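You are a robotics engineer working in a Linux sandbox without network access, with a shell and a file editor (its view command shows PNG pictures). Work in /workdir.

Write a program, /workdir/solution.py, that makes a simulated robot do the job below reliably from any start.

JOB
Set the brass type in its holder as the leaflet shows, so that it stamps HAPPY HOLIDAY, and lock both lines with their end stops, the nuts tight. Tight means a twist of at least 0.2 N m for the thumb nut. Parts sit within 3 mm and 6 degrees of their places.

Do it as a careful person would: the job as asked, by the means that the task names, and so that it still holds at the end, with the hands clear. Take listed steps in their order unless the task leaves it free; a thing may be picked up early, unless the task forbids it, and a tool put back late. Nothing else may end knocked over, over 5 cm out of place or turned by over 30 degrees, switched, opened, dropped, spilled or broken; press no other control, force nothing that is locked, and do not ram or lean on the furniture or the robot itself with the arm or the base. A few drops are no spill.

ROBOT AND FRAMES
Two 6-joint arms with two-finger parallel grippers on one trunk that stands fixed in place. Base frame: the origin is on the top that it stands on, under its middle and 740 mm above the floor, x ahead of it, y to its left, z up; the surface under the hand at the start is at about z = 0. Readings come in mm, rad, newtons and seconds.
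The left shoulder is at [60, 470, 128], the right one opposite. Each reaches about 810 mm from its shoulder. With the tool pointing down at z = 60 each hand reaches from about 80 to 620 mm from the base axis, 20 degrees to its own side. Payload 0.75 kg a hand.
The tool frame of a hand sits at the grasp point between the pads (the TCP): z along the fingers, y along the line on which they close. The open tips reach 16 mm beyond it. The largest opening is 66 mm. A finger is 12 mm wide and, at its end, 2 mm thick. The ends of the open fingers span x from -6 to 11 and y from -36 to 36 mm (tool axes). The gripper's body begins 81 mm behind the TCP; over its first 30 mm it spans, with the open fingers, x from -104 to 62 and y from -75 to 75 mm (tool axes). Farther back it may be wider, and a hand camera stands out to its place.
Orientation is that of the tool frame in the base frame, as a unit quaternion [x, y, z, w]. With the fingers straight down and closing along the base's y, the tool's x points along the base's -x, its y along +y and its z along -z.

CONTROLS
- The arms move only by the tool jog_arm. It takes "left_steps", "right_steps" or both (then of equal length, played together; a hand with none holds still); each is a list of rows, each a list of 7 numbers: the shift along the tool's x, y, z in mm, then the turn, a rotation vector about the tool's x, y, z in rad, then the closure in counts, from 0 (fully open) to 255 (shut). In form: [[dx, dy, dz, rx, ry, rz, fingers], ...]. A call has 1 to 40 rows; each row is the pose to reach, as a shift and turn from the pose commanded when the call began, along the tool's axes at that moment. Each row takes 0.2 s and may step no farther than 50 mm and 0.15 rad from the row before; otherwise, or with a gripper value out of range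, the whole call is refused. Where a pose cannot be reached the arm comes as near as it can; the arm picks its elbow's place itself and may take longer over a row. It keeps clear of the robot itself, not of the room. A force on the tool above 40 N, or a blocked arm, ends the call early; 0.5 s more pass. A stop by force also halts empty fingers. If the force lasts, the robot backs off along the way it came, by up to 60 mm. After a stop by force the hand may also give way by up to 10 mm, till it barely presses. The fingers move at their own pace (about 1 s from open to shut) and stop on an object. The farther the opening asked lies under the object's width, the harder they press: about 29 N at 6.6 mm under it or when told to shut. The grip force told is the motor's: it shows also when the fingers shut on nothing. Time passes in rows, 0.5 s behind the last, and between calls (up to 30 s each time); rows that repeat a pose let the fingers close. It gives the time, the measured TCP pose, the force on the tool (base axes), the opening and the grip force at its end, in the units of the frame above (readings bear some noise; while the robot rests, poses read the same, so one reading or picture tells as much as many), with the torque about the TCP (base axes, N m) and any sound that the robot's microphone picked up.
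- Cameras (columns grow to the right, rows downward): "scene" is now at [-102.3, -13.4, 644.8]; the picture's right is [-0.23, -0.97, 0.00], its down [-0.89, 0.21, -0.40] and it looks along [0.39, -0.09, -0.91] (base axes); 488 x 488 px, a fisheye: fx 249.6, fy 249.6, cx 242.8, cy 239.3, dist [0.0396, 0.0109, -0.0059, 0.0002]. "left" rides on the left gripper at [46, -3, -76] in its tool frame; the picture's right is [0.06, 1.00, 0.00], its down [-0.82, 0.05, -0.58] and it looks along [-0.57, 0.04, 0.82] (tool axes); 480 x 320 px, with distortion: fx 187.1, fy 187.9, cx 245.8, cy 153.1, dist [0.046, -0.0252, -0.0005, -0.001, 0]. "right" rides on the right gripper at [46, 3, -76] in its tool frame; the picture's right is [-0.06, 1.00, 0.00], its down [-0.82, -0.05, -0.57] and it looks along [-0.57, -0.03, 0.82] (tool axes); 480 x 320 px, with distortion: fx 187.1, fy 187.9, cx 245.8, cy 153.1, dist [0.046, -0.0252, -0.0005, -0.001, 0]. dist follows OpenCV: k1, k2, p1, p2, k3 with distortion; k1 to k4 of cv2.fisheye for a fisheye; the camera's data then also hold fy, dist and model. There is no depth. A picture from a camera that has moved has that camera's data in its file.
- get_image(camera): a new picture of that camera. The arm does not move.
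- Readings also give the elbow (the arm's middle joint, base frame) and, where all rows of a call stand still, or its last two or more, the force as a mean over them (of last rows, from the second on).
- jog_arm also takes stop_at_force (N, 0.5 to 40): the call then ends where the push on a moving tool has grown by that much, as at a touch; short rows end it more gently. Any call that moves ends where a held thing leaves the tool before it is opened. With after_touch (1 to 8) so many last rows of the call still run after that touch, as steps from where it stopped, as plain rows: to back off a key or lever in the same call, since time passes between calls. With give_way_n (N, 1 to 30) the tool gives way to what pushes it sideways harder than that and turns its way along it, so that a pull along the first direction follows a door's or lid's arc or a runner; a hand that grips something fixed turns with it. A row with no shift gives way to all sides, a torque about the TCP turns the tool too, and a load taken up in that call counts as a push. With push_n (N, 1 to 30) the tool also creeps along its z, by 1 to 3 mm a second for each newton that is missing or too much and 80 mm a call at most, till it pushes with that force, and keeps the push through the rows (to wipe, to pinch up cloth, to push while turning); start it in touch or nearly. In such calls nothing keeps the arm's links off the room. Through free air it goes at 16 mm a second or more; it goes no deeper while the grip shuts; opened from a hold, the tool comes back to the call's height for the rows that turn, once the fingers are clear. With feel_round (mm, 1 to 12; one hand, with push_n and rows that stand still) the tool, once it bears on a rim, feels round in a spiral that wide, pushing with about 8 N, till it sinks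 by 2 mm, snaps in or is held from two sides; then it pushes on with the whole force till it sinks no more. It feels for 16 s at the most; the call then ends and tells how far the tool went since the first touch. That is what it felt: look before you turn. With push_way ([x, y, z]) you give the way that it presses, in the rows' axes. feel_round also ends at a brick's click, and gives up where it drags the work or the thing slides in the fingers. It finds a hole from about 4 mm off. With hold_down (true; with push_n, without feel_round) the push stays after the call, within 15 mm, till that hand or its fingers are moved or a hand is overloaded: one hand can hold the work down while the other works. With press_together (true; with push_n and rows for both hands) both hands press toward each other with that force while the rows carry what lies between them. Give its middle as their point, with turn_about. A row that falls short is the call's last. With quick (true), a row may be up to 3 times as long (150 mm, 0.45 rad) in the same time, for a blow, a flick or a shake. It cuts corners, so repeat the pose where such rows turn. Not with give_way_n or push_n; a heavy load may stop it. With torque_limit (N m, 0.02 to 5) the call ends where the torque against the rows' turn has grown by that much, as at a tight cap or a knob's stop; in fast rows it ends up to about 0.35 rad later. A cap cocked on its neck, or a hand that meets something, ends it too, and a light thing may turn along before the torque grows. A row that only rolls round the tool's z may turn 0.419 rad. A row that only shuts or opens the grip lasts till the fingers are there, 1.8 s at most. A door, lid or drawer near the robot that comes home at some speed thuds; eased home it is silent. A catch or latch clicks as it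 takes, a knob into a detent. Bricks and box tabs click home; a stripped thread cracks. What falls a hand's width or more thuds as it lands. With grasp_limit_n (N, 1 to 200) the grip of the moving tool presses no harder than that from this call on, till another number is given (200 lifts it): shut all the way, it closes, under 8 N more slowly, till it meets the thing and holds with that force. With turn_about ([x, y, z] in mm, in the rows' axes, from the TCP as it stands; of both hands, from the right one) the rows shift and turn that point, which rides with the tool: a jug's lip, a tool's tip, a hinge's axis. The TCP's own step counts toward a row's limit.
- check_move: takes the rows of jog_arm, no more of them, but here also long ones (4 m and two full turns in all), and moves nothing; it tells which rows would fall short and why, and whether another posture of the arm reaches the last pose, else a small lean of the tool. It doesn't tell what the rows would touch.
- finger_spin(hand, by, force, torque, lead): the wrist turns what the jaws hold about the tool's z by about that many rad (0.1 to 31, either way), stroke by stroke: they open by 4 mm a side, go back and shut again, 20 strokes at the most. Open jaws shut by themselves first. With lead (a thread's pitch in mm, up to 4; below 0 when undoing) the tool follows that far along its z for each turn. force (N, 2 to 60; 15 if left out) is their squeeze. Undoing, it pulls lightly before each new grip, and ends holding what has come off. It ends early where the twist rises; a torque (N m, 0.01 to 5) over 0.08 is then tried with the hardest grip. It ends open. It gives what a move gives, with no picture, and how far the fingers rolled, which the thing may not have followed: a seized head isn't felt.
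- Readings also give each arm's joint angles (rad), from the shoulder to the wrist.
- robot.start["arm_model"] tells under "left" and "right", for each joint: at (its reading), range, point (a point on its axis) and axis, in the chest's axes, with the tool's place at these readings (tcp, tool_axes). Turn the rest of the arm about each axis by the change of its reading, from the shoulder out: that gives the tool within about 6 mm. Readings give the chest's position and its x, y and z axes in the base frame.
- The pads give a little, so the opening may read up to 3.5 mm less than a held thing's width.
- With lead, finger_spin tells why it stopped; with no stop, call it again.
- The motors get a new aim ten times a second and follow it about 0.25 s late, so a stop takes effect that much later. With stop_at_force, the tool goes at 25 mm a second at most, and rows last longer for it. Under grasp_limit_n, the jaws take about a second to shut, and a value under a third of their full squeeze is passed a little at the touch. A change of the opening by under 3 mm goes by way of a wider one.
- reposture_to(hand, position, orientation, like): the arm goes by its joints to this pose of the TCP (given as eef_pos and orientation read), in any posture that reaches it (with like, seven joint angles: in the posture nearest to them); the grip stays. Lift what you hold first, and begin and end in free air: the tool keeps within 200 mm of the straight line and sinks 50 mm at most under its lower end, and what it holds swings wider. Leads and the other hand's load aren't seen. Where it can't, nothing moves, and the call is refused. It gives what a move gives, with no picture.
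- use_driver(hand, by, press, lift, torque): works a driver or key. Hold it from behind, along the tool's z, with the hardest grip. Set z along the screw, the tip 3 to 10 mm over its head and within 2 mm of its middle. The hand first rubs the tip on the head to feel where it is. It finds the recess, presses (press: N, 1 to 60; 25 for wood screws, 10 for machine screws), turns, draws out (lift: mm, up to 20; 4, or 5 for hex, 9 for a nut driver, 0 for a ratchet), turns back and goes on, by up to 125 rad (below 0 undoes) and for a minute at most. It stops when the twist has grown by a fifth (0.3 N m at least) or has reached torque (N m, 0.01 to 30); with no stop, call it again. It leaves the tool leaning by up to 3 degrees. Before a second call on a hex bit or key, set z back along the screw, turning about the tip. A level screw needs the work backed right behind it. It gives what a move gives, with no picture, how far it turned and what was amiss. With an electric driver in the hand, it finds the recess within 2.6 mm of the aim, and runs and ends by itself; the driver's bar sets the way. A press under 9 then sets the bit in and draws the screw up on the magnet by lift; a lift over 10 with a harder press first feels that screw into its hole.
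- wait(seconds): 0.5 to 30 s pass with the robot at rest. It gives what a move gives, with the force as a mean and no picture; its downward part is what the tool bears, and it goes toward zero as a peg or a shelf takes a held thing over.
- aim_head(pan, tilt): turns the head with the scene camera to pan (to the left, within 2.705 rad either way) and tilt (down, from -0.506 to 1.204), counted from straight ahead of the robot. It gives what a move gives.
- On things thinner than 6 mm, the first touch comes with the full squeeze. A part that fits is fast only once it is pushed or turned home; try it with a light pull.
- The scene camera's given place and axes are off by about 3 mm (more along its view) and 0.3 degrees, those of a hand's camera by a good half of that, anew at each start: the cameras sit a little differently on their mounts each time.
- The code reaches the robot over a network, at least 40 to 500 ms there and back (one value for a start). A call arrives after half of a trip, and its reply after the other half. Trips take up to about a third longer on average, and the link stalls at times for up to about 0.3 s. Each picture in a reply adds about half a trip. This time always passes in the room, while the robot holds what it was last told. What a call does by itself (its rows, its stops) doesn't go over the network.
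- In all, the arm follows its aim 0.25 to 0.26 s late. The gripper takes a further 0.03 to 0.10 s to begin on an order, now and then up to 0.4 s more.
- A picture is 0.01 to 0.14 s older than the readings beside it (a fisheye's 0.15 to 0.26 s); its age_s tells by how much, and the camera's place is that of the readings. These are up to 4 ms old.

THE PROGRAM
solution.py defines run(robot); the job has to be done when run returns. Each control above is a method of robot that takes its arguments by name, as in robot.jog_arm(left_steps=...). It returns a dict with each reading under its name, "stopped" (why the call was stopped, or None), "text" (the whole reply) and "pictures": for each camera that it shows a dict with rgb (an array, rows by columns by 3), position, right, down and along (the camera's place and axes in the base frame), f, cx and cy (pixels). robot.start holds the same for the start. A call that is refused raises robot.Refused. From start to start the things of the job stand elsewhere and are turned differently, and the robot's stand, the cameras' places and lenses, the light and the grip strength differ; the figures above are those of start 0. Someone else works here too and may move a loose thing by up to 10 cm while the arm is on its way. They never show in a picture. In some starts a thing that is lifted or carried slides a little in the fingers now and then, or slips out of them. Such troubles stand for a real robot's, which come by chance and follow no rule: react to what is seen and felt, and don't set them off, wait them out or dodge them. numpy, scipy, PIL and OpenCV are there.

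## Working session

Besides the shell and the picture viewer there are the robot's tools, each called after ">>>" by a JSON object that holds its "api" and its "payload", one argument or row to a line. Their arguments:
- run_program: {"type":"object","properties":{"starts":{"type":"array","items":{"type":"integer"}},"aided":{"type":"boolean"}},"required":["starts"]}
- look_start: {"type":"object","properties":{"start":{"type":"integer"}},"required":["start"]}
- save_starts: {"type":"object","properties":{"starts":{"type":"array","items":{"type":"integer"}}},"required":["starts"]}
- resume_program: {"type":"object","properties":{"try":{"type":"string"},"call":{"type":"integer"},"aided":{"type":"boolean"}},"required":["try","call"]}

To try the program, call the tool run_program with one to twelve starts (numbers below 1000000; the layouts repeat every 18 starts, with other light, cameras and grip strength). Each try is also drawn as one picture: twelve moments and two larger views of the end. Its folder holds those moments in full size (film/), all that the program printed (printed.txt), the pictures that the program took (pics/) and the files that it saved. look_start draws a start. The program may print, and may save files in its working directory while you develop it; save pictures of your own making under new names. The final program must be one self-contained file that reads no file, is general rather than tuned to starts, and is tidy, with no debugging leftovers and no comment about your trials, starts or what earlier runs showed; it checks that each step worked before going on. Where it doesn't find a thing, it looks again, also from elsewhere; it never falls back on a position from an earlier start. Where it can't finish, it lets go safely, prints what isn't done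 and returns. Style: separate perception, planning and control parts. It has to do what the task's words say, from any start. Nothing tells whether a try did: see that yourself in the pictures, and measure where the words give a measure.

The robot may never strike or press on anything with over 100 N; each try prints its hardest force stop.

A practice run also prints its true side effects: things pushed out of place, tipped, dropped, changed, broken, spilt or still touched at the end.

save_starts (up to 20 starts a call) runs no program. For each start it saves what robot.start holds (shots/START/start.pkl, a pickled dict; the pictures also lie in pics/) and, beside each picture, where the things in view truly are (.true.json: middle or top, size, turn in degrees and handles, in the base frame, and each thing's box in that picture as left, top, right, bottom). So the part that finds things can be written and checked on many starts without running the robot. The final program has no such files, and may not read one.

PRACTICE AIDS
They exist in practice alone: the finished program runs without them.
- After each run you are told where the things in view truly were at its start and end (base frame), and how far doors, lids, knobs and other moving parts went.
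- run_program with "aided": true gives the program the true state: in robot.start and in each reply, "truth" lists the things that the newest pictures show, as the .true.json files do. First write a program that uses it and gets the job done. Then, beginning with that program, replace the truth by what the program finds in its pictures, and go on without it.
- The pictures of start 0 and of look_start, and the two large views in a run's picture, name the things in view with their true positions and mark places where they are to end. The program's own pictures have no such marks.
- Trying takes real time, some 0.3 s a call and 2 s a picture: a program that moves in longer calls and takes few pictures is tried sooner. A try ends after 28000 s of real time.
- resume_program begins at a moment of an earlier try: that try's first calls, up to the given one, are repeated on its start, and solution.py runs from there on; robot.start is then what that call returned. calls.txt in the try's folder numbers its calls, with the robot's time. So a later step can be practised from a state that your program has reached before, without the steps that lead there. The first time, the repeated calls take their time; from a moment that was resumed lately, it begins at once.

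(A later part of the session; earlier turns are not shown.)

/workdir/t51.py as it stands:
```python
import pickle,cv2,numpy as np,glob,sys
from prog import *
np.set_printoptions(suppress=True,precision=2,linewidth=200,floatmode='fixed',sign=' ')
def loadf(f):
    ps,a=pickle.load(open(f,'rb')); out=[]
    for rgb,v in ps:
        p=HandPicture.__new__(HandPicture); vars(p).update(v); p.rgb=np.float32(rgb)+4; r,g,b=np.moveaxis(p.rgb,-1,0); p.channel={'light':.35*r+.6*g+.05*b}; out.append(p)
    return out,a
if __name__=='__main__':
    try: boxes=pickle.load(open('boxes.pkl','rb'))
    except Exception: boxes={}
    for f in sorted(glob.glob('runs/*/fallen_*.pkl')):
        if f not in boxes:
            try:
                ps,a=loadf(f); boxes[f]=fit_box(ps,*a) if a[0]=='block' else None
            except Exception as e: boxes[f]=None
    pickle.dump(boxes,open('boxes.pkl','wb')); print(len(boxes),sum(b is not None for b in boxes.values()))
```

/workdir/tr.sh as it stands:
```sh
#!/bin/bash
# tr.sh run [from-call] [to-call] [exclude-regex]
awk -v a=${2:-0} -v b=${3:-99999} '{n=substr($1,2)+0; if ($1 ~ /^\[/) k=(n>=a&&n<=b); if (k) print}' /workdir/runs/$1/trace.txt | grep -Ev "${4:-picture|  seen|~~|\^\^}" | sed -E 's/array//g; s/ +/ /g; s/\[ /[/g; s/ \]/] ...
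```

```bash
cd /workdir && cat plan.json && cat cap.txt && cat solution.py | head -30 && wc -l src/*.py
```

```text
{"78": "nasty_test(job,78,'type')", "79": "nasty_test(job,79,'type')", "80": "nasty_test(job,80,'type')", "81": "nasty_test(job,81,'type')", "82": "nasty_test(job,82,'type')", "83": "nasty_test(job,83,'type')", "84": "nasty_test(job,84,'type')", "85": "nasty_test(job,85,'hard')", "86": "nasty_test(job,86,'hard')", "87": "nasty_test(job,87,'hard')", "88": "nasty_test(job,88,'hard')", "89": "nasty_test(job,89,'hard')"}4400
import sys
sys.path.insert(0, '/workdir')
from dev import run
   213 src/1_common.py
   499 src/2_pictures.py
   106 src/3_table.py
   294 src/4_atlas.py
   423 src/5_plan.py
   191 src/6_arm.py
   710 src/7_job.py
  2436 total
```

```bash
cd /workdir && cat t62.py && timeout 550 python3 t62.py 2>&1 | tail -40
```

```text
# offline: measure/examine path with saved pictures
import pickle,glob,numpy as np,dev
from prog import *
from t51 import loadf
n=0
for f in sorted(glob.glob('runs/024_*/fallen_*.pkl'))[::9]:
    pictures,args=loadf(f)[:2]
    r=find_fallen(pictures,*args); print(f[9:],None if r is None else (dev.ps(r[0]),r[1].round(1)))
start66/fallen_1016.pkl ('[ 417.90  265.50   17.70] yaw 11', array([ 20.80,  21.90,  17.70]))
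start67/fallen_1048.pkl ('[ 319.60  196.40   15.20] yaw -72', array([ 20.20,  22.60,  12.70]))
start67/fallen_1469.pkl ('[ 319.80  196.40   14.90] yaw -71', array([ 20.50,  22.80,  12.40]))
start68/fallen_614.pkl ('[ 286.00   45.60   21.70] yaw -30', array([ 20.70,  17.90,  21.70]))
start69/fallen_972.pkl None
start71/fallen_1187.pkl ('[ 342.60  139.00   12.50] yaw 23', array([ 20.90,  20.40,  12.50]))
start71/fallen_831.pkl ('[ 342.60  139.00   12.50] yaw 23', array([ 20.90,  20.50,  12.50]))
start72/fallen_1427.pkl ('[ 283.20  428.30   17.80] yaw -17', array([ 20.70,  20.50,  15.30]))
start72/fallen_913.pkl ('[ 283.20  428.10   17.60] yaw -17', array([ 20.60,  20.40,  15.10]))
start74/fallen_606.pkl ('[ 461.00   40.50   14.10] yaw -136', array([ 21.50,  21.90,  14.10]))
start75/fallen_473.pkl ('[ 363.30  170.00   34.40] yaw -178', array([ 12.50,  19.60,  19.40]))
start76/fallen_1463.pkl ('[ 174.40  129.90   20.00] yaw -60', array([ 68.90,  10.10,  20.00]))
start76/fallen_655.pkl ('[ 175.80  112.00   19.80] yaw -60', array([ 69.00,  10.30,  19.80]))
```

>>> {"api": "run_program", "payload": {
  "starts": [78,79,80,81,82,83,84,85,86,87,88,89],
  "aided": true
}}

```text
start 78: the program ran to its end; ended at 3399 s after 1051 calls; force stops 0; side effects: none; picture: runs/025_start78/film.png
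truly, at the start (base frame, mm): brass star type middle [460.0, -167.0, 12.0], turned 52.0 degrees; brass type letter h middle [348.0, 341.0, 17.0], turned -90.0 degrees; brass type letter a middle [296.0, -105.0, 17.0], turned -90.0 degrees; brass type letter p middle [348.0, 424.0, 17.0], turned -165.0 degrees; brass type letter p middle [523.0, 417.0, 12.0], turned -151.0 degrees; brass type letter y middle [296.0, -201.0, 17.0], turned -90.0 degrees; brass star type middle [183.0, 450.0, 12.0], turned 124.0 degrees; brass type letter h middle [292.0, 437.0, 17.0], turned -90.0 degrees; brass type letter o middle [385.0, -346.0, 12.0], turned -162.0 degrees; brass type letter l middle [243.0, 204.0, 12.0], turned -7.0 degrees; brass type letter i middle [235.0, -244.0, 12.0], turned -171.0 degrees; brass type letter d middle [194.0, 120.0, 12.0], turned 119.0 degrees; brass type letter a middle [352.0, -105.0, 17.0], turned -90.0 degrees; brass type letter y middle [352.0, -201.0, 17.0], turned -90.0 degrees; end stop middle [202.0, 285.0, 5.0], turned -58.0 degrees; end stop middle [187.0, -188.0, 5.0], turned 61.0 degrees
truly, at the end (base frame, mm): brass star type middle [345.0, 29.0, 24.0], turned -90.0 degrees; brass type letter h middle [345.0, 45.0, 24.0], turned -90.0 degrees; brass type letter a middle [456.0, 412.0, 12.0], turned 121.0 degrees; brass type letter p middle [441.0, 91.0, 8.0], turned 74.0 degrees; brass type letter p middle [345.0, 79.0, 24.0], turned -90.0 degrees; brass type letter y middle [296.0, -201.0, 17.0], turned -90.0 degrees; brass star type middle [183.0, 450.0, 12.0], turned 124.0 degrees; brass type letter h middle [292.0, 437.0, 17.0], turned -90.0 degrees; brass type letter o middle [385.0, -346.0, 12.0], turned -162.0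 degrees; brass type letter l middle [243.0, 204.0, 12.0], turned -7.0 degrees; brass type letter i middle [235.0, -244.0, 12.0], turned -171.0 degrees; brass type letter d middle [194.0, 120.0, 12.0], turned 119.0 degrees; brass type letter a middle [345.0, 62.0, 24.0], turned -90.0 degrees; brass type letter y middle [352.0, -201.0, 17.0], turned -90.0 degrees; end stop middle [202.0, 285.0, 5.0], turned -58.0 degrees; end stop middle [187.0, -188.0, 5.0], turned 61.0 degrees
Setback: test slip
Setback: test slip
Setback: test slip
Setback: no way to bring P to its place
Setback: no way to bring P to its place
Setback: no way to bring P to its place
Setback: no way to bring P to its place
Setback: no way to bring P to its place
Setback: no way to bring P to its place
Setback: no way to bring P to its place
Setback: no way to bring P to its place
Setback: no way to bring P to its place
Not done: P, H, O, L
calls 1051 sim 3399 real 2900

start 79: the program ran to its end; ended at 3766 s after 1107 calls; force stops 0; side effects: none; picture: runs/025_start79/film.png
truly, at the start (base frame, mm): brass star type middle [447.0, 13.0, 12.0], turned 132.0 degrees; brass type letter h middle [469.0, 66.0, 12.0], turned -101.0 degrees; brass type letter a middle [252.0, -140.0, 12.0], turned 138.0 degrees; brass type letter p middle [203.0, 468.0, 12.0], turned 103.0 degrees; brass type letter p middle [468.0, 187.0, 12.0], turned -172.0 degrees; brass type letter y middle [352.0, -219.0, 17.0], turned -91.0 degrees; brass star type middle [403.0, 546.0, 12.0], turned 126.0 degrees; brass type letter h middle [382.0, 448.0, 17.0], turned -109.0 degrees; brass type letter o middle [489.0, -127.0, 12.0], turned -31.0 degrees; brass type letter l middle [238.0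, 142.0, 12.0], turned 96.0 degrees; brass type letter i middle [301.0, 32.0, 12.0], turned 5.0 degrees; brass type letter d middle [275.0, 253.0, 12.0], turned 111.0 degrees; brass type letter a middle [409.0, -124.0, 17.0], turned -91.0 degrees; brass type letter y middle [408.0, -220.0, 17.0], turned -91.0 degrees; end stop middle [288.0, 111.0, 5.0], turned -99.0 degrees; end stop middle [201.0, -32.0, 5.0], turned -110.0 degrees
truly, at the end (base frame, mm): brass star type middle [447.0, 13.0, 12.0], turned 132.0 degrees; brass type letter h middle [469.0, 66.0, 12.0], turned -101.0 degrees; brass type letter a middle [395.0, 62.0, 24.0], turned -90.0 degrees; brass type letter p middle [395.0, 79.0, 24.0], turned -90.0 degrees; brass type letter p middle [280.0, 29.0, 8.0], turned 80.0 degrees; brass type letter y middle [352.0, -219.0, 17.0], turned -91.0 degrees; brass star type middle [395.0, 29.0, 24.0], turned 90.0 degrees; brass type letter h middle [395.0, 45.0, 24.0], turned 90.0 degrees; brass type letter o middle [489.0, -127.0, 12.0], turned -31.0 degrees; brass type letter l middle [238.0, 142.0, 12.0], turned 96.0 degrees; brass type letter i middle [273.0, 54.0, 5.0], turned -156.0 degrees; brass type letter d middle [275.0, 253.0, 12.0], turned 111.0 degrees; brass type letter a middle [268.0, -105.0, 12.0], turned 119.0 degrees; brass type letter y middle [408.0, -220.0, 17.0], turned -91.0 degrees; end stop middle [288.0, 111.0, 5.0], turned -99.0 degrees; end stop middle [201.0, -32.0, 5.0], turned -110.0 degrees
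Setback: test slip
Setback: test slip
Setback: the left arm stopped: stopped in row 8 (left hand): the held thing left the tool; the commanded pose is now the measured one
Setback: test slip
Setback: no way to bring P to its place
Setback: no way to bring P to its place
Setback: no way to bring P to its place
Setback: no way to bring P to its place
Setback: no way to bring P to its place
Setback: no way to bring P to its place
Setback: no way to bring P to its place
Setback: no way to bring P to its place
Setback: no way to bring P to its place
Setback: no way to bring P to its place
Not done: P, H, O, L
calls 1107 sim 3766 real 3149

start 80: the program ran to its end; ended at 4469 s after 1366 calls; force stops 0; side effects: none; picture: runs/025_start80/film.png
truly, at the start (base frame, mm): brass star type middle [361.0, -109.0, 12.0], turned -127.0 degrees; brass type letter h middle [271.0, 306.0, 17.0], turned -89.0 degrees; brass type letter a middle [236.0, -139.0, 17.0], turned -95.0 degrees; brass type letter p middle [56.0, 284.0, 12.0], turned 74.0 degrees; brass type letter p middle [318.0, 199.0, 12.0], turned 78.0 degrees; brass type letter y middle [227.0, -235.0, 17.0], turned -95.0 degrees; brass star type middle [189.0, 477.0, 12.0], turned -117.0 degrees; brass type letter h middle [244.0, 401.0, 17.0], turned -179.0 degrees; brass type letter o middle [350.0, -14.0, 12.0], turned 156.0 degrees; brass type letter l middle [163.0, 86.0, 12.0], turned -145.0 degrees; brass type letter i middle [137.0, -108.0, 12.0], turned -166.0 degrees; brass type letter d middle [394.0, 289.0, 12.0], turned 60.0 degrees; brass type letter a middle [292.0, -144.0, 17.0], turned -95.0 degrees; brass type letter y middle [283.0, -240.0, 17.0], turned -95.0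 degrees; end stop middle [104.0, 186.0, 5.0], turned 101.0 degrees; end stop middle [178.0, 22.0, 5.0], turned -94.0 degrees
truly, at the end (base frame, mm): brass star type middle [295.0, -21.0, 24.0], turned -90.0 degrees; brass type letter h middle [275.0, 304.0, 17.0], turned -90.0 degrees; brass type letter a middle [401.0, -68.0, 12.0], turned 89.0 degrees; brass type letter p middle [295.0, 29.0, 24.0], turned -90.0 degrees; brass type letter p middle [140.0, 104.0, 8.0], turned -57.0 degrees; brass type letter y middle [227.0, -235.0, 17.0], turned -95.0 degrees; brass star type middle [189.0, 477.0, 12.0], turned -117.0 degrees; brass type letter h middle [295.0, -5.0, 24.0], turned 90.0 degrees; brass type letter o middle [350.0, -14.0, 12.0], turned 156.0 degrees; brass type letter l middle [139.0, -43.0, 12.0], turned -90.0 degrees; brass type letter i middle [137.0, -108.0, 12.0], turned -166.0 degrees; brass type letter d middle [394.0, 289.0, 12.0], turned 60.0 degrees; brass type letter a middle [295.0, 13.0, 24.0], turned -91.0 degrees; brass type letter y middle [283.0, -240.0, 17.0], turned -95.0 degrees; end stop middle [104.0, 186.0, 5.0], turned 101.0 degrees; end stop middle [175.0, 22.0, 5.0], turned -97.0 degrees
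Setback: test slip
Setback: A does not go into its place
Setback: test slip
Setback: test slip
Setback: test slip
Setback: test slip
Setback: no way to bring P to its place
Setback: no way to bring P to its place
Setback: no way to bring P to its place
Setback: no way to bring P to its place
Setback: no way to bring P to its place
Setback: no way to bring P to its place
Setback: no way to bring P to its place
Not done: P, H, O, L
calls 1366 sim 4469 real 3808

start 81: the program ran to its end; ended at 2895 s after 871 calls; force stops 0; side effects: none; picture: runs/025_start81/film.png
truly, at the start (base frame, mm): brass star type middle [487.0, -43.0, 12.0], turned 159.0 degrees; brass type letter h middle [377.0, 395.0, 17.0], turned -88.0 degrees; brass type letter a middle [342.0, -43.0, 17.0], turned -90.0 degrees; brass type letter p middle [212.0, 598.0, 12.0], turned -119.0 degrees; brass type letter p middle [562.0, 395.0, 12.0], turned -84.0 degrees; brass type letter y middle [342.0, -139.0, 17.0], turned -90.0 degrees; brass star type middle [468.0, 590.0, 12.0], turned -21.0 degrees; brass type letter h middle [317.0, 488.0, 17.0], turned -88.0 degrees; brass type letter o middle [451.0, 28.0, 12.0], turned 4.0 degrees; brass type letter l middle [487.0, 235.0, 12.0], turned 109.0 degrees; brass type letter i middle [135.0, 55.0, 12.0], turned 164.0 degrees; brass type letter d middle [454.0, 320.0, 12.0], turned 98.0 degrees; brass type letter a middle [398.0, -43.0, 17.0], turned -90.0 degrees; brass type letter y middle [398.0, -139.0, 17.0], turned -90.0 degrees; end stop middle [186.0, 306.0, 5.0], turned 50.0 degrees; end stop middle [263.0, 32.0, 5.0], turned -67.0 degrees
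truly, at the end (base frame, mm): brass star type middle [488.0, -34.0, 12.0], turned 137.0 degrees; brass type letter h middle [395.0, 95.0, 24.0], turned -90.0 degrees; brass type letter a middle [185.0, 47.0, 12.0], turned -120.0 degrees; brass type letter p middle [395.0, 129.0, 24.0], turned -90.0 degrees; brass type letter p middle [217.0, -17.0, 8.0], turned -72.0 degrees; brass type letter y middle [424.0, -71.0, 19.0], turned 1.0 degrees; brass star type middle [395.0, 79.0, 24.0], turned -90.0 degrees; brass type letter h middle [317.0, 488.0, 17.0], turned -88.0 degrees; brass type letter o middle [448.0, 37.0, 12.0], turned -4.0 degrees; brass type letter l middle [487.0, 235.0, 12.0], turned 109.0 degrees; brass type letter i middle [135.0, 55.0, 12.0], turned 164.0 degrees; brass type letter d middle [454.0, 320.0, 12.0], turned 98.0 degrees; brass type letter a middle [395.0, 112.0, 24.0], turned -90.0 degrees; brass type letter y middle [395.0, -17.0, 20.0], turned 4.0 degrees; end stop middle [186.0, 306.0, 5.0], turned 50.0 degrees; end stop middle [263.0, 32.0, 5.0], turned -67.0 degrees
Setback: test slip
Setback: test slip
Setback: test slip
Setback: no way to bring P to its place
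Setback: no way to bring P to its place
Setback: no way to bring P to its place
Setback: no way to bring P to its place
Setback: no way to bring P to its place
Setback: no way to bring P to its place
Setback: no way to bring P to its place
Setback: no way to bring P to its place
Setback: no way to bring P to its place
Not done: P, H, O, L
calls 871 sim 2895 real 2524

start 82: the program ran to its end; ended at 2727 s after 900 calls; force stops 0; side effects: none; picture: runs/025_start82/film.png
truly, at the start (base frame, mm): brass star type middle [471.0, -28.0, 12.0], turned -131.0 degrees; brass type letter h middle [398.0, 241.0, 17.0], turned -90.0 degrees; brass type letter a middle [391.0, -177.0, 17.0], turned -97.0 degrees; brass type letter p middle [254.0, 288.0, 12.0], turned 102.0 degrees; brass type letter p middle [498.0, 268.0, 12.0], turned 171.0 degrees; brass type letter y middle [379.0, -272.0, 17.0], turned -97.0 degrees; brass star type middle [526.0, 433.0, 12.0], turned -123.0 degrees; brass type letter h middle [330.0, 325.0, 17.0], turned 168.0 degrees; brass type letter o middle [344.0, -397.0, 12.0], turned -80.0 degrees; brass type letter l middle [476.0, 208.0, 12.0], turned 168.0 degrees; brass type letter i middle [170.0, -329.0, 12.0], turned 179.0 degrees; brass type letter d middle [220.0, 67.0, 12.0], turned -51.0 degrees; brass type letter a middle [447.0, -184.0, 17.0], turned -97.0 degrees; brass type letter y middle [435.0, -279.0, 17.0], turned -97.0 degrees; end stop middle [265.0, -2.0, 5.0], turned 75.0 degrees; end stop middle [250.0, -148.0, 5.0], turned -100.0 degrees
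truly, at the end (base frame, mm): brass type letter h middle [395.0, -55.0, 24.0], turned -90.0 degrees; brass type letter a middle [188.0, -12.0, 12.0], turned -119.0 degrees; brass type letter p middle [395.0, -21.0, 24.0], turned -90.0 degrees; brass type letter p middle [418.0, 176.0, 15.0], turned 90.0 degrees; brass type letter y middle [379.0, -272.0, 17.0], turned -97.0 degrees; brass star type middle [526.0, 433.0, 12.0], turned -123.0 degrees; brass type letter h middle [330.0, 326.0, 17.0], turned 168.0 degrees; brass type letter o middle [344.0, -397.0, 12.0], turned -80.0 degrees; brass type letter l middle [476.0, 208.0, 12.0], turned 168.0 degrees; brass type letter i middle [170.0, -329.0, 12.0], turned 179.0 degrees; brass type letter d middle [220.0, 67.0, 12.0], turned -51.0 degrees; brass type letter a middle [395.0, -37.0, 24.0], turned -90.0 degrees; brass type letter y middle [435.0, -279.0, 17.0], turned -97.0 degrees; end stop middle [265.0, -2.0, 5.0], turned 75.0 degrees; end stop middle [250.0, -148.0, 5.0], turned -100.0 degrees; thumb nut middle [294.0, -71.0, 6.0], turned -108.0 degrees
Setback: test slip
Setback: test slip
Setback: test slip
Setback: no way to bring P to its place
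Setback: no way to bring P to its place
Setback: no way to bring P to its place
Setback: no way to bring P to its place
Setback: no way to bring P to its place
Setback: no way to bring P to its place
Setback: no way to bring P to its place
Setback: no way to bring P to its place
Setback: no way to bring P to its place
Not done: P, H, O, L
calls 900 sim 2727 real 2364

start 83: the program ran to its end; ended at 4958 s after 1643 calls; force stops 0; side effects: none; picture: runs/025_start83/film.png
truly, at the start (base frame, mm): brass star type middle [450.0, -186.0, 12.0], turned -45.0 degrees; brass type letter h middle [408.0, 336.0, 12.0], turned 62.0 degrees; brass type letter a middle [280.0, -113.0, 17.0], turned -90.0 degrees; brass type letter p middle [90.0, 360.0, 12.0], turned -90.0 degrees; brass type letter p middle [441.0, 314.0, 12.0], turned -147.0 degrees; brass type letter y middle [280.0, -209.0, 17.0], turned -90.0 degrees; brass star type middle [439.0, 488.0, 12.0], turned 122.0 degrees; brass type letter h middle [342.0, 539.0, 12.0], turned -131.0 degrees; brass type letter o middle [425.0, -252.0, 12.0], turned 139.0 degrees; brass type letter l middle [394.0, 87.0, 12.0], turned 16.0 degrees; brass type letter i middle [238.0, -297.0, 12.0], turned -139.0 degrees; brass type letter d middle [92.0, 162.0, 12.0], turned -23.0 degrees; brass type letter a middle [336.0, -113.0, 17.0], turned -90.0 degrees; brass type letter y middle [336.0, -209.0, 17.0], turned -90.0 degrees; end stop middle [190.0, 108.0, 5.0], turned -59.0 degrees; end stop middle [119.0, 14.0, 5.0], turned 165.0 degrees
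truly, at the end (base frame, mm): brass star type middle [450.0, -186.0, 12.0], turned -45.0 degrees; brass type letter h middle [295.0, 31.0, 24.0], turned 90.0 degrees; brass type letter p middle [345.0, 94.0, 24.0], turned -90.0 degrees; brass type letter p middle [345.0, 79.0, 24.0], turned -90.0 degrees; brass type letter y middle [287.0, -216.0, 17.0], turned -87.0 degrees; brass star type middle [345.0, 29.0, 24.0], turned 90.0 degrees; brass type letter h middle [345.0, 45.0, 24.0], turned 90.0 degrees; brass type letter o middle [295.0, 48.0, 24.0], turned -90.0 degrees; brass type letter l middle [224.0, 191.0, 7.0], turned 99.0 degrees; brass type letter d middle [92.0, 162.0, 12.0], turned -23.0 degrees; brass type letter a middle [345.0, 62.0, 24.0], turned -90.0 degrees; brass type letter y middle [343.0, -231.0, 13.0], turned 60.0 degrees; end stop middle [190.0, 108.0, 5.0], turned -59.0 degrees; end stop middle [119.0, 14.0, 5.0], turned 165.0 degrees; thumb nut middle [174.0, 195.0, 6.0], turned -81.0 degrees; thumb nut middle [154.0, -62.0, 6.0], turned 44.0 degrees
Setback: test slip
Setback: test slip
Setback: the left arm stopped: stopped in row 9 (left hand): the held thing left the tool; the commanded pose is now the measured one
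Setback: test slip
Setback: test slip
Setback: test slip
Setback: test slip
Setback: test slip
Setback: test slip
Setback: test slip
Setback: test slip
SystemExit: dev time cap
calls 1643 sim 4958 real 4400

start 84: the program ran to its end; ended at 5156 s after 1573 calls; force stops 0; side effects: none; picture: runs/025_start84/film.png
truly, at the start (base frame, mm): brass star type middle [443.0, -245.0, 12.0], turned -123.0 degrees; brass type letter h middle [333.0, 350.0, 17.0], turned -85.0 degrees; brass type letter a middle [340.0, -91.0, 17.0], turned -94.0 degrees; brass type letter p middle [177.0, 311.0, 12.0], turned -2.0 degrees; brass type letter p middle [526.0, 306.0, 12.0], turned -169.0 degrees; brass type letter y middle [334.0, -186.0, 17.0], turned -94.0 degrees; brass star type middle [407.0, 471.0, 12.0], turned 22.0 degrees; brass type letter h middle [269.0, 441.0, 17.0], turned -85.0 degrees; brass type letter o middle [518.0, -101.0, 12.0], turned -9.0 degrees; brass type letter l middle [108.0, 186.0, 12.0], turned 180.0 degrees; brass type letter i middle [379.0, -341.0, 12.0], turned -78.0 degrees; brass type letter d middle [204.0, 140.0, 12.0], turned -124.0 degrees; brass type letter a middle [488.0, -159.0, 12.0], turned -112.0 degrees; brass type letter y middle [390.0, -190.0, 17.0], turned -94.0 degrees; end stop middle [224.0, 63.0, 5.0], turned -160.0 degrees; end stop middle [127.0, -83.0, 5.0], turned 139.0 degrees
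truly, at the end (base frame, mm): brass star type middle [443.0, -245.0, 12.0], turned -123.0 degrees; brass type letter h middle [395.0, 45.0, 24.0], turned -90.0 degrees; brass type letter a middle [208.0, -106.0, 12.0], turned 119.0 degrees; brass type letter p middle [395.0, 94.0, 24.0], turned -90.0 degrees; brass type letter p middle [395.0, 79.0, 24.0], turned -90.0 degrees; brass type letter y middle [334.0, -186.0, 17.0], turned -94.0 degrees; brass star type middle [395.0, 29.0, 24.0], turned -90.0 degrees; brass type letter h middle [255.0, 240.0, 9.0], turned -152.0 degrees; brass type letter o middle [518.0, -101.0, 12.0], turned -9.0 degrees; brass type letter l middle [108.0, 186.0, 12.0], turned 180.0 degrees; brass type letter i middle [379.0, -341.0, 12.0], turned -78.0 degrees; brass type letter d middle [204.0, 140.0, 12.0], turned -124.0 degrees; brass type letter a middle [395.0, 62.0, 24.0], turned -90.0 degrees; brass type letter y middle [390.0, -190.0, 17.0], turned -94.0 degrees; end stop middle [224.0, 63.0, 5.0], turned -160.0 degrees; end stop middle [127.0, -83.0, 5.0], turned 139.0 degrees
Setback: test slip
Setback: test slip
Setback: no way to bring P to its place
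Setback: test slip
Setback: P is not between the fingers as it should be
Setback: test slip
Setback: test slip
Setback: test slip
Setback: no way to bring H to its place
Setback: no way to bring H to its place
Setback: no way to bring H to its place
Setback: no way to bring H to its place
Setback: no way to bring H to its place
Setback: no way to bring H to its place
Setback: no way to bring H to its place
Setback: no way to bring H to its place
Setback: no way to bring H to its place
Setback: no way to bring H to its place
SystemExit: dev time cap
calls 1573 sim 5156 real 4401

start 85: the program ran to its end; ended at 1108 s after 354 calls; force stops 0; side effects: none; picture: runs/025_start85/film.png
truly, at the start (base frame, mm): brass star type middle [407.0, -331.0, 12.0], turned 84.0 degrees; brass type letter h middle [345.0, 287.0, 17.0], turned -90.0 degrees; brass type letter a middle [309.0, -112.0, 17.0], turned -93.0 degrees; brass type letter p middle [490.0, 381.0, 12.0], turned -7.0 degrees; brass type letter p middle [453.0, 379.0, 12.0], turned 107.0 degrees; brass type letter y middle [304.0, -208.0, 17.0], turned -93.0 degrees; brass star type middle [224.0, 463.0, 12.0], turned 40.0 degrees; brass type letter h middle [211.0, 365.0, 12.0], turned -175.0 degrees; brass type letter o middle [361.0, -174.0, 17.0], turned 176.0 degrees; brass type letter l middle [501.0, 299.0, 12.0], turned -47.0 degrees; brass type letter i middle [167.0, -268.0, 12.0], turned -75.0 degrees; brass type letter d middle [399.0, 124.0, 12.0], turned 63.0 degrees; brass type letter a middle [365.0, -115.0, 17.0], turned -93.0 degrees; brass type letter y middle [360.0, -211.0, 17.0], turned -93.0 degrees; end stop middle [194.0, 175.0, 5.0], turned 150.0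 degrees; end stop middle [224.0, -13.0, 5.0], turned 69.0 degrees
truly, at the end (base frame, mm): brass star type middle [345.0, -21.0, 24.0], turned 90.0 degrees; brass type letter h middle [295.0, -19.0, 24.0], turned -90.0 degrees; brass type letter a middle [309.0, -112.0, 17.0], turned -93.0 degrees; brass type letter p middle [490.0, 381.0, 12.0], turned -7.0 degrees; brass type letter p middle [453.0, 379.0, 12.0], turned 107.0 degrees; brass type letter y middle [304.0, -208.0, 17.0], turned -93.0 degrees; brass star type middle [224.0, 463.0, 12.0], turned 40.0 degrees; brass type letter h middle [345.0, -5.0, 24.0], turned 90.0 degrees; brass type letter o middle [361.0, -174.0, 17.0], turned 176.0 degrees; brass type letter l middle [501.0, 299.0, 12.0], turned -47.0 degrees; brass type letter i middle [167.0, -268.0, 12.0], turned -75.0 degrees; brass type letter d middle [399.0, 124.0, 12.0], turned 63.0 degrees; brass type letter a middle [365.0, -115.0, 17.0], turned -93.0 degrees; brass type letter y middle [360.0, -211.0, 17.0], turned -93.0 degrees; end stop middle [302.0, 8.0, 23.0], turned -159.0 degrees; end stop middle [224.0, -13.0, 5.0], turned 69.0 degrees
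Setback: test slip
Setback: test slip
Setback: no way to bring stop to its place
Setback: no way to bring stop to its place
Setback: no way to bring stop to its place
Setback: no way to bring stop to its place
Setback: no way to bring stop to its place
Setback: no way to bring stop to its place
Setback: no way to bring stop to its place
Setback: no way to bring stop to its place
Not done: stop, stop, nut, nut
calls 354 sim 1108 real 1023

start 86: the program ran to its end; ended at 2678 s after 704 calls; force stops 0; side effects: none; picture: runs/025_start86/film.png
truly, at the start (base frame, mm): brass star type middle [417.0, -129.0, 17.0], turned -35.0 degrees; brass type letter h middle [371.0, 315.0, 17.0], turned -86.0 degrees; brass type letter a middle [342.0, -93.0, 17.0], turned -90.0 degrees; brass type letter p middle [331.0, 525.0, 12.0], turned -64.0 degrees; brass type letter p middle [431.0, 358.0, 12.0], turned 101.0 degrees; brass type letter y middle [274.0, 5.0, 12.0], turned 144.0 degrees; brass star type middle [184.0, 386.0, 12.0], turned 130.0 degrees; brass type letter h middle [332.0, 416.0, 17.0], turned 28.0 degrees; brass type letter o middle [441.0, -329.0, 12.0], turned -66.0 degrees; brass type letter l middle [532.0, 199.0, 12.0], turned -104.0 degrees; brass type letter i middle [142.0, -116.0, 12.0], turned -70.0 degrees; brass type letter d middle [127.0, 212.0, 12.0], turned 4.0 degrees; brass type letter a middle [466.0, -28.0, 12.0], turned -92.0 degrees; brass type letter y middle [398.0, -189.0, 17.0], turned -90.0 degrees; end stop middle [241.0, 158.0, 5.0], turned 124.0 degrees; end stop middle [158.0, 51.0, 5.0], turned -163.0 degrees
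truly, at the end (base frame, mm): brass star type middle [417.0, -129.0, 17.0], turned -35.0 degrees; brass type letter h middle [345.0, 31.0, 24.0], turned -90.0 degrees; brass type letter a middle [342.0, -93.0, 17.0], turned -90.0 degrees; brass type letter p middle [331.0, 525.0, 12.0], turned -64.0 degrees; brass type letter p middle [431.0, 358.0, 12.0], turned 101.0 degrees; brass type letter y middle [274.0, 5.0, 12.0], turned 144.0 degrees; brass star type middle [395.0, 30.0, 24.0], turned -90.0 degrees; brass type letter h middle [395.0, 45.0, 24.0], turned -90.0 degrees; brass type letter o middle [441.0, -329.0, 12.0], turned -66.0 degrees; brass type letter l middle [532.0, 199.0, 12.0], turned -104.0 degrees; brass type letter i middle [142.0, -116.0, 12.0], turned -70.0 degrees; brass type letter d middle [127.0, 212.0, 12.0], turned 4.0 degrees; brass type letter a middle [466.0, -28.0, 12.0], turned -92.0 degrees; brass type letter y middle [398.0, -189.0, 17.0], turned -90.0 degrees; end stop middle [346.0, -47.0, 5.0], turned -179.0 degrees; end stop middle [310.0, 457.0, 5.0], turned 3.0 degrees
Setback: the left arm stopped: stopped in row 8 (left hand): the held thing left the tool; the commanded pose is now the measured one
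Setback: test slip
Setback: test slip
Setback: no way to bring stop to its place
Setback: no way to bring stop to its place
Setback: no way to bring stop to its place
Setback: no way to bring stop to its place
Setback: no way to bring stop to its place
Setback: no way to bring stop to its place
Setback: no way to bring stop to its place
Setback: no way to bring stop to its place
Setback: no way to bring stop to its place
Setback: no way to bring stop to its place
Setback: no way to bring stop to its place
Not done: stop, stop, nut, nut
calls 704 sim 2678 real 2372

start 87: the program ran to its end; ended at 3629 s after 1296 calls; force stops 0; side effects: none; picture: runs/025_start87/film.png
truly, at the start (base frame, mm): brass star type middle [398.0, -319.0, 12.0], turned -156.0 degrees; brass type letter h middle [298.0, 241.0, 17.0], turned -90.0 degrees; brass type letter a middle [242.0, -193.0, 17.0], turned -90.0 degrees; brass type letter p middle [150.0, 335.0, 12.0], turned 141.0 degrees; brass type letter p middle [316.0, 295.0, 17.0], turned 62.0 degrees; brass type letter y middle [103.0, -143.0, 12.0], turned -163.0 degrees; brass star type middle [134.0, 266.0, 12.0], turned -85.0 degrees; brass type letter h middle [242.0, 337.0, 17.0], turned -90.0 degrees; brass type letter o middle [382.0, -273.0, 12.0], turned -44.0 degrees; brass type letter l middle [464.0, 183.0, 12.0], turned 54.0 degrees; brass type letter i middle [72.0, -208.0, 12.0], turned 97.0 degrees; brass type letter d middle [369.0, 47.0, 12.0], turned 124.0 degrees; brass type letter a middle [298.0, -193.0, 17.0], turned -90.0 degrees; brass type letter y middle [298.0, -289.0, 17.0], turned -90.0 degrees; end stop middle [72.0, 73.0, 5.0], turned 122.0 degrees; end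 stop middle [117.0, -79.0, 5.0], turned 167.0 degrees
truly, at the end (base frame, mm): brass star type middle [398.0, -319.0, 12.0], turned -156.0 degrees; brass type letter h middle [295.0, -55.0, 24.0], turned -90.0 degrees; brass type letter a middle [242.0, -193.0, 17.0], turned -90.0 degrees; brass type letter p middle [150.0, 335.0, 12.0], turned 141.0 degrees; brass type letter p middle [316.0, 294.0, 17.0], turned 62.0 degrees; brass type letter y middle [103.0, -143.0, 12.0], turned -163.0 degrees; brass star type middle [295.0, -71.0, 24.0], turned -90.0 degrees; brass type letter h middle [245.0, -69.0, 24.0], turned -90.0 degrees; brass type letter o middle [382.0, -273.0, 12.0], turned -44.0 degrees; brass type letter l middle [464.0, 183.0, 12.0], turned 54.0 degrees; brass type letter i middle [72.0, -208.0, 12.0], turned 97.0 degrees; brass type letter d middle [374.0, 47.0, 12.0], turned 123.0 degrees; brass type letter a middle [298.0, -193.0, 17.0], turned -90.0 degrees; brass type letter y middle [298.0, -289.0, 17.0], turned -90.0 degrees; end stop middle [295.0, 68.0, 17.0], turned 90.0 degrees; end stop middle [245.0, 70.0, 17.0], turned 90.0 degrees
Setback: test slip
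Setback: test slip
Setback: test slip
Setback: test slip
Setback: test slip
Setback: test slip
Setback: test slip
Setback: block is not between the fingers as it should be
Setback: test slip
Setback: test slip
Setback: the nut was upside down
Both lines are set and locked.
calls 1296 sim 3629 real 3275

start 88: the program ran to its end; ended at 3291 s after 1171 calls; force stops 0; side effects: none; picture: runs/025_start88/film.png
truly, at the start (base frame, mm): brass star type middle [551.0, -160.0, 12.0], turned -68.0 degrees; brass type letter h middle [404.0, 387.0, 17.0], turned 133.0 degrees; brass type letter a middle [320.0, -64.0, 17.0], turned 16.0 degrees; brass type letter p middle [176.0, 398.0, 12.0], turned -180.0 degrees; brass type letter p middle [470.0, 248.0, 12.0], turned 163.0 degrees; brass type letter y middle [131.0, -82.0, 12.0], turned 7.0 degrees; brass star type middle [335.0, 442.0, 17.0], turned -34.0 degrees; brass type letter h middle [351.0, 487.0, 17.0], turned -175.0 degrees; brass type letter o middle [564.0, -46.0, 12.0], turned 1.0 degrees; brass type letter l middle [290.0, 127.0, 12.0], turned 156.0 degrees; brass type letter i middle [242.0, -224.0, 12.0], turned 111.0 degrees; brass type letter d middle [452.0, 178.0, 12.0], turned 97.0 degrees; brass type letter a middle [393.0, -61.0, 17.0], turned -91.0 degrees; brass type letter y middle [391.0, -157.0, 17.0], turned -91.0 degrees; end stop middle [242.0, 201.0, 5.0], turned 146.0 degrees; end stop middle [208.0, 70.0, 5.0], turned 168.0 degrees
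truly, at the end (base frame, mm): brass type letter h middle [395.0, 45.0, 24.0], turned 90.0 degrees; brass type letter a middle [320.0, -65.0, 17.0], turned 15.0 degrees; brass type letter p middle [176.0, 398.0, 12.0], turned -180.0 degrees; brass type letter p middle [470.0, 248.0, 12.0], turned 163.0 degrees; brass type letter y middle [131.0, -82.0, 12.0], turned 7.0 degrees; brass type letter h middle [345.0, 31.0, 24.0], turned 90.0 degrees; brass type letter o middle [564.0, -46.0, 12.0], turned 1.0 degrees; brass type letter l middle [290.0, 127.0, 12.0], turned 156.0 degrees; brass type letter i middle [242.0, -224.0, 12.0], turned 111.0 degrees; brass type letter d middle [452.0, 178.0, 12.0], turned 97.0 degrees; brass type letter a middle [393.0, -61.0, 17.0], turned -91.0 degrees; brass type letter y middle [391.0, -157.0, 17.0], turned -91.0 degrees; end stop middle [396.0, 169.0, 17.0], turned 88.0 degrees; end stop middle [346.0, 169.0, 17.0], turned -92.0 degrees; thumb nut middle [345.0, 169.0, 28.0], turned -88.0 degrees; thumb nut middle [395.0, 169.0, 28.0], turned 165.0 degrees
Setback: test slip
Setback: test slip
Setback: test slip
Setback: test slip
Setback: test slip
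Setback: test slip
Setback: test slip
Setback: test slip
Setback: test slip
Both lines are set and locked.
calls 1171 sim 3291 real 3162

start 89: the program ran to its end; ended at 740 s after 250 calls; force stops 12, the hardest at 58 N; side effects: none; picture: runs/025_start89/film.png
truly, at the start (base frame, mm): brass star type middle [487.0, -137.0, 12.0], turned -171.0 degrees; brass type letter h middle [456.0, 234.0, 17.0], turned -91.0 degrees; brass type letter a middle [342.0, -193.0, 17.0], turned -90.0 degrees; brass type letter p middle [229.0, 401.0, 12.0], turned 178.0 degrees; brass type letter p middle [489.0, 77.0, 12.0], turned 107.0 degrees; brass type letter y middle [342.0, -289.0, 17.0], turned -90.0 degrees; brass star type middle [176.0, 210.0, 12.0], turned 4.0 degrees; brass type letter h middle [400.0, 420.0, 12.0], turned -85.0 degrees; brass type letter o middle [508.0, -259.0, 12.0], turned 147.0 degrees; brass type letter l middle [329.0, 180.0, 12.0], turned -154.0 degrees; brass type letter i middle [462.0, -431.0, 12.0], turned 133.0 degrees; brass type letter d middle [147.0, 103.0, 12.0], turned -51.0 degrees; brass type letter a middle [398.0, -193.0, 17.0], turned -90.0 degrees; brass type letter y middle [398.0, -289.0, 17.0], turned -90.0 degrees; end stop middle [240.0, 112.0, 5.0], turned -45.0 degrees; end stop middle [215.0, -180.0, 5.0], turned 67.0 degrees
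truly, at the end (base frame, mm): brass star type middle [395.0, -71.0, 24.0], turned 90.0 degrees; brass type letter h middle [395.0, -55.0, 24.0], turned -90.0 degrees; brass type letter a middle [342.0, -193.0, 17.0], turned -90.0 degrees; brass type letter p middle [229.0, 401.0, 12.0], turned 178.0 degrees; brass type letter p middle [489.0, 77.0, 12.0], turned 107.0 degrees; brass type letter y middle [342.0, -289.0, 17.0], turned -90.0 degrees; brass star type middle [176.0, 210.0, 12.0], turned 4.0 degrees; brass type letter h middle [345.0, -69.0, 24.0], turned -90.0 degrees; brass type letter o middle [508.0, -259.0, 12.0], turned 147.0 degrees; brass type letter l middle [329.0, 180.0, 12.0], turned -154.0 degrees; brass type letter i middle [462.0, -431.0, 12.0], turned 133.0 degrees; brass type letter d middle [147.0, 103.0, 12.0], turned -51.0 degrees; brass type letter a middle [398.0, -193.0, 17.0], turned -90.0 degrees; brass type letter y middle [398.0, -289.0, 17.0], turned -90.0 degrees; end stop middle [243.0, 73.0, 11.0], turned -61.0 degrees; end stop middle [215.0, -180.0, 5.0], turned 67.0 degrees
Setback: test slip
Setback: the left arm stopped: stopped in row 2 (left hand): the force on the tool passed its limit at 40 N (the readings are from after the stop); the commanded pose is now the measured one
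Setback: the left arm stopped: stopped in row 4 (left hand): the force on the tool passed its limit at 58 N (the readings are from after the stop); the commanded pose is now the measured one
Setback: the left arm stopped: stopped in row 4 (left hand): the force on the tool passed its limit at 57 N (the readings are from after the stop); the commanded pose is now the measured one
Setback: the left arm stopped: stopped in row 4 (left hand): the force on the tool passed its limit at 55 N (the readings are from after the stop); the commanded pose is now the measured one
Setback: the left arm stopped: stopped in row 4 (left hand): the force on the tool passed its limit at 55 N (the readings are from after the stop); the commanded pose is now the measured one
Setback: the left arm stopped: stopped in row 4 (left hand): the force on the tool passed its limit at 55 N (the readings are from after the stop); the commanded pose is now the measured one
Setback: the left arm stopped: stopped in row 4 (left hand): the force on the tool passed its limit at 55 N (the readings are from after the stop); the commanded pose is now the measured one
Setback: the left arm stopped: stopped in row 4 (left hand): the force on the tool passed its limit at 55 N (the readings are from after the stop); the commanded pose is now the measured one
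Setback: the left arm stopped: stopped in row 4 (left hand): the force on the tool passed its limit at 54 N (the readings are from after the stop); the commanded pose is now the measured one
Setback: the left arm stopped: stopped in row 4 (left hand): the force on the tool passed its limit at 46 N (the readings are from after the stop); the commanded pose is now the measured one
Setback: the left arm stopped: stopped in row 4 (left hand): the force on the tool passed its limit at 54 N (the readings are from after the stop); the commanded pose is now the measured one
Setback: the left arm stopped: stopped in row 4 (left hand): the force on the tool passed its limit at 52 N (the readings are from after the stop); the commanded pose is now the measured one
Not done: stop, stop, nut, nut
calls 250 sim 740 real 732
```

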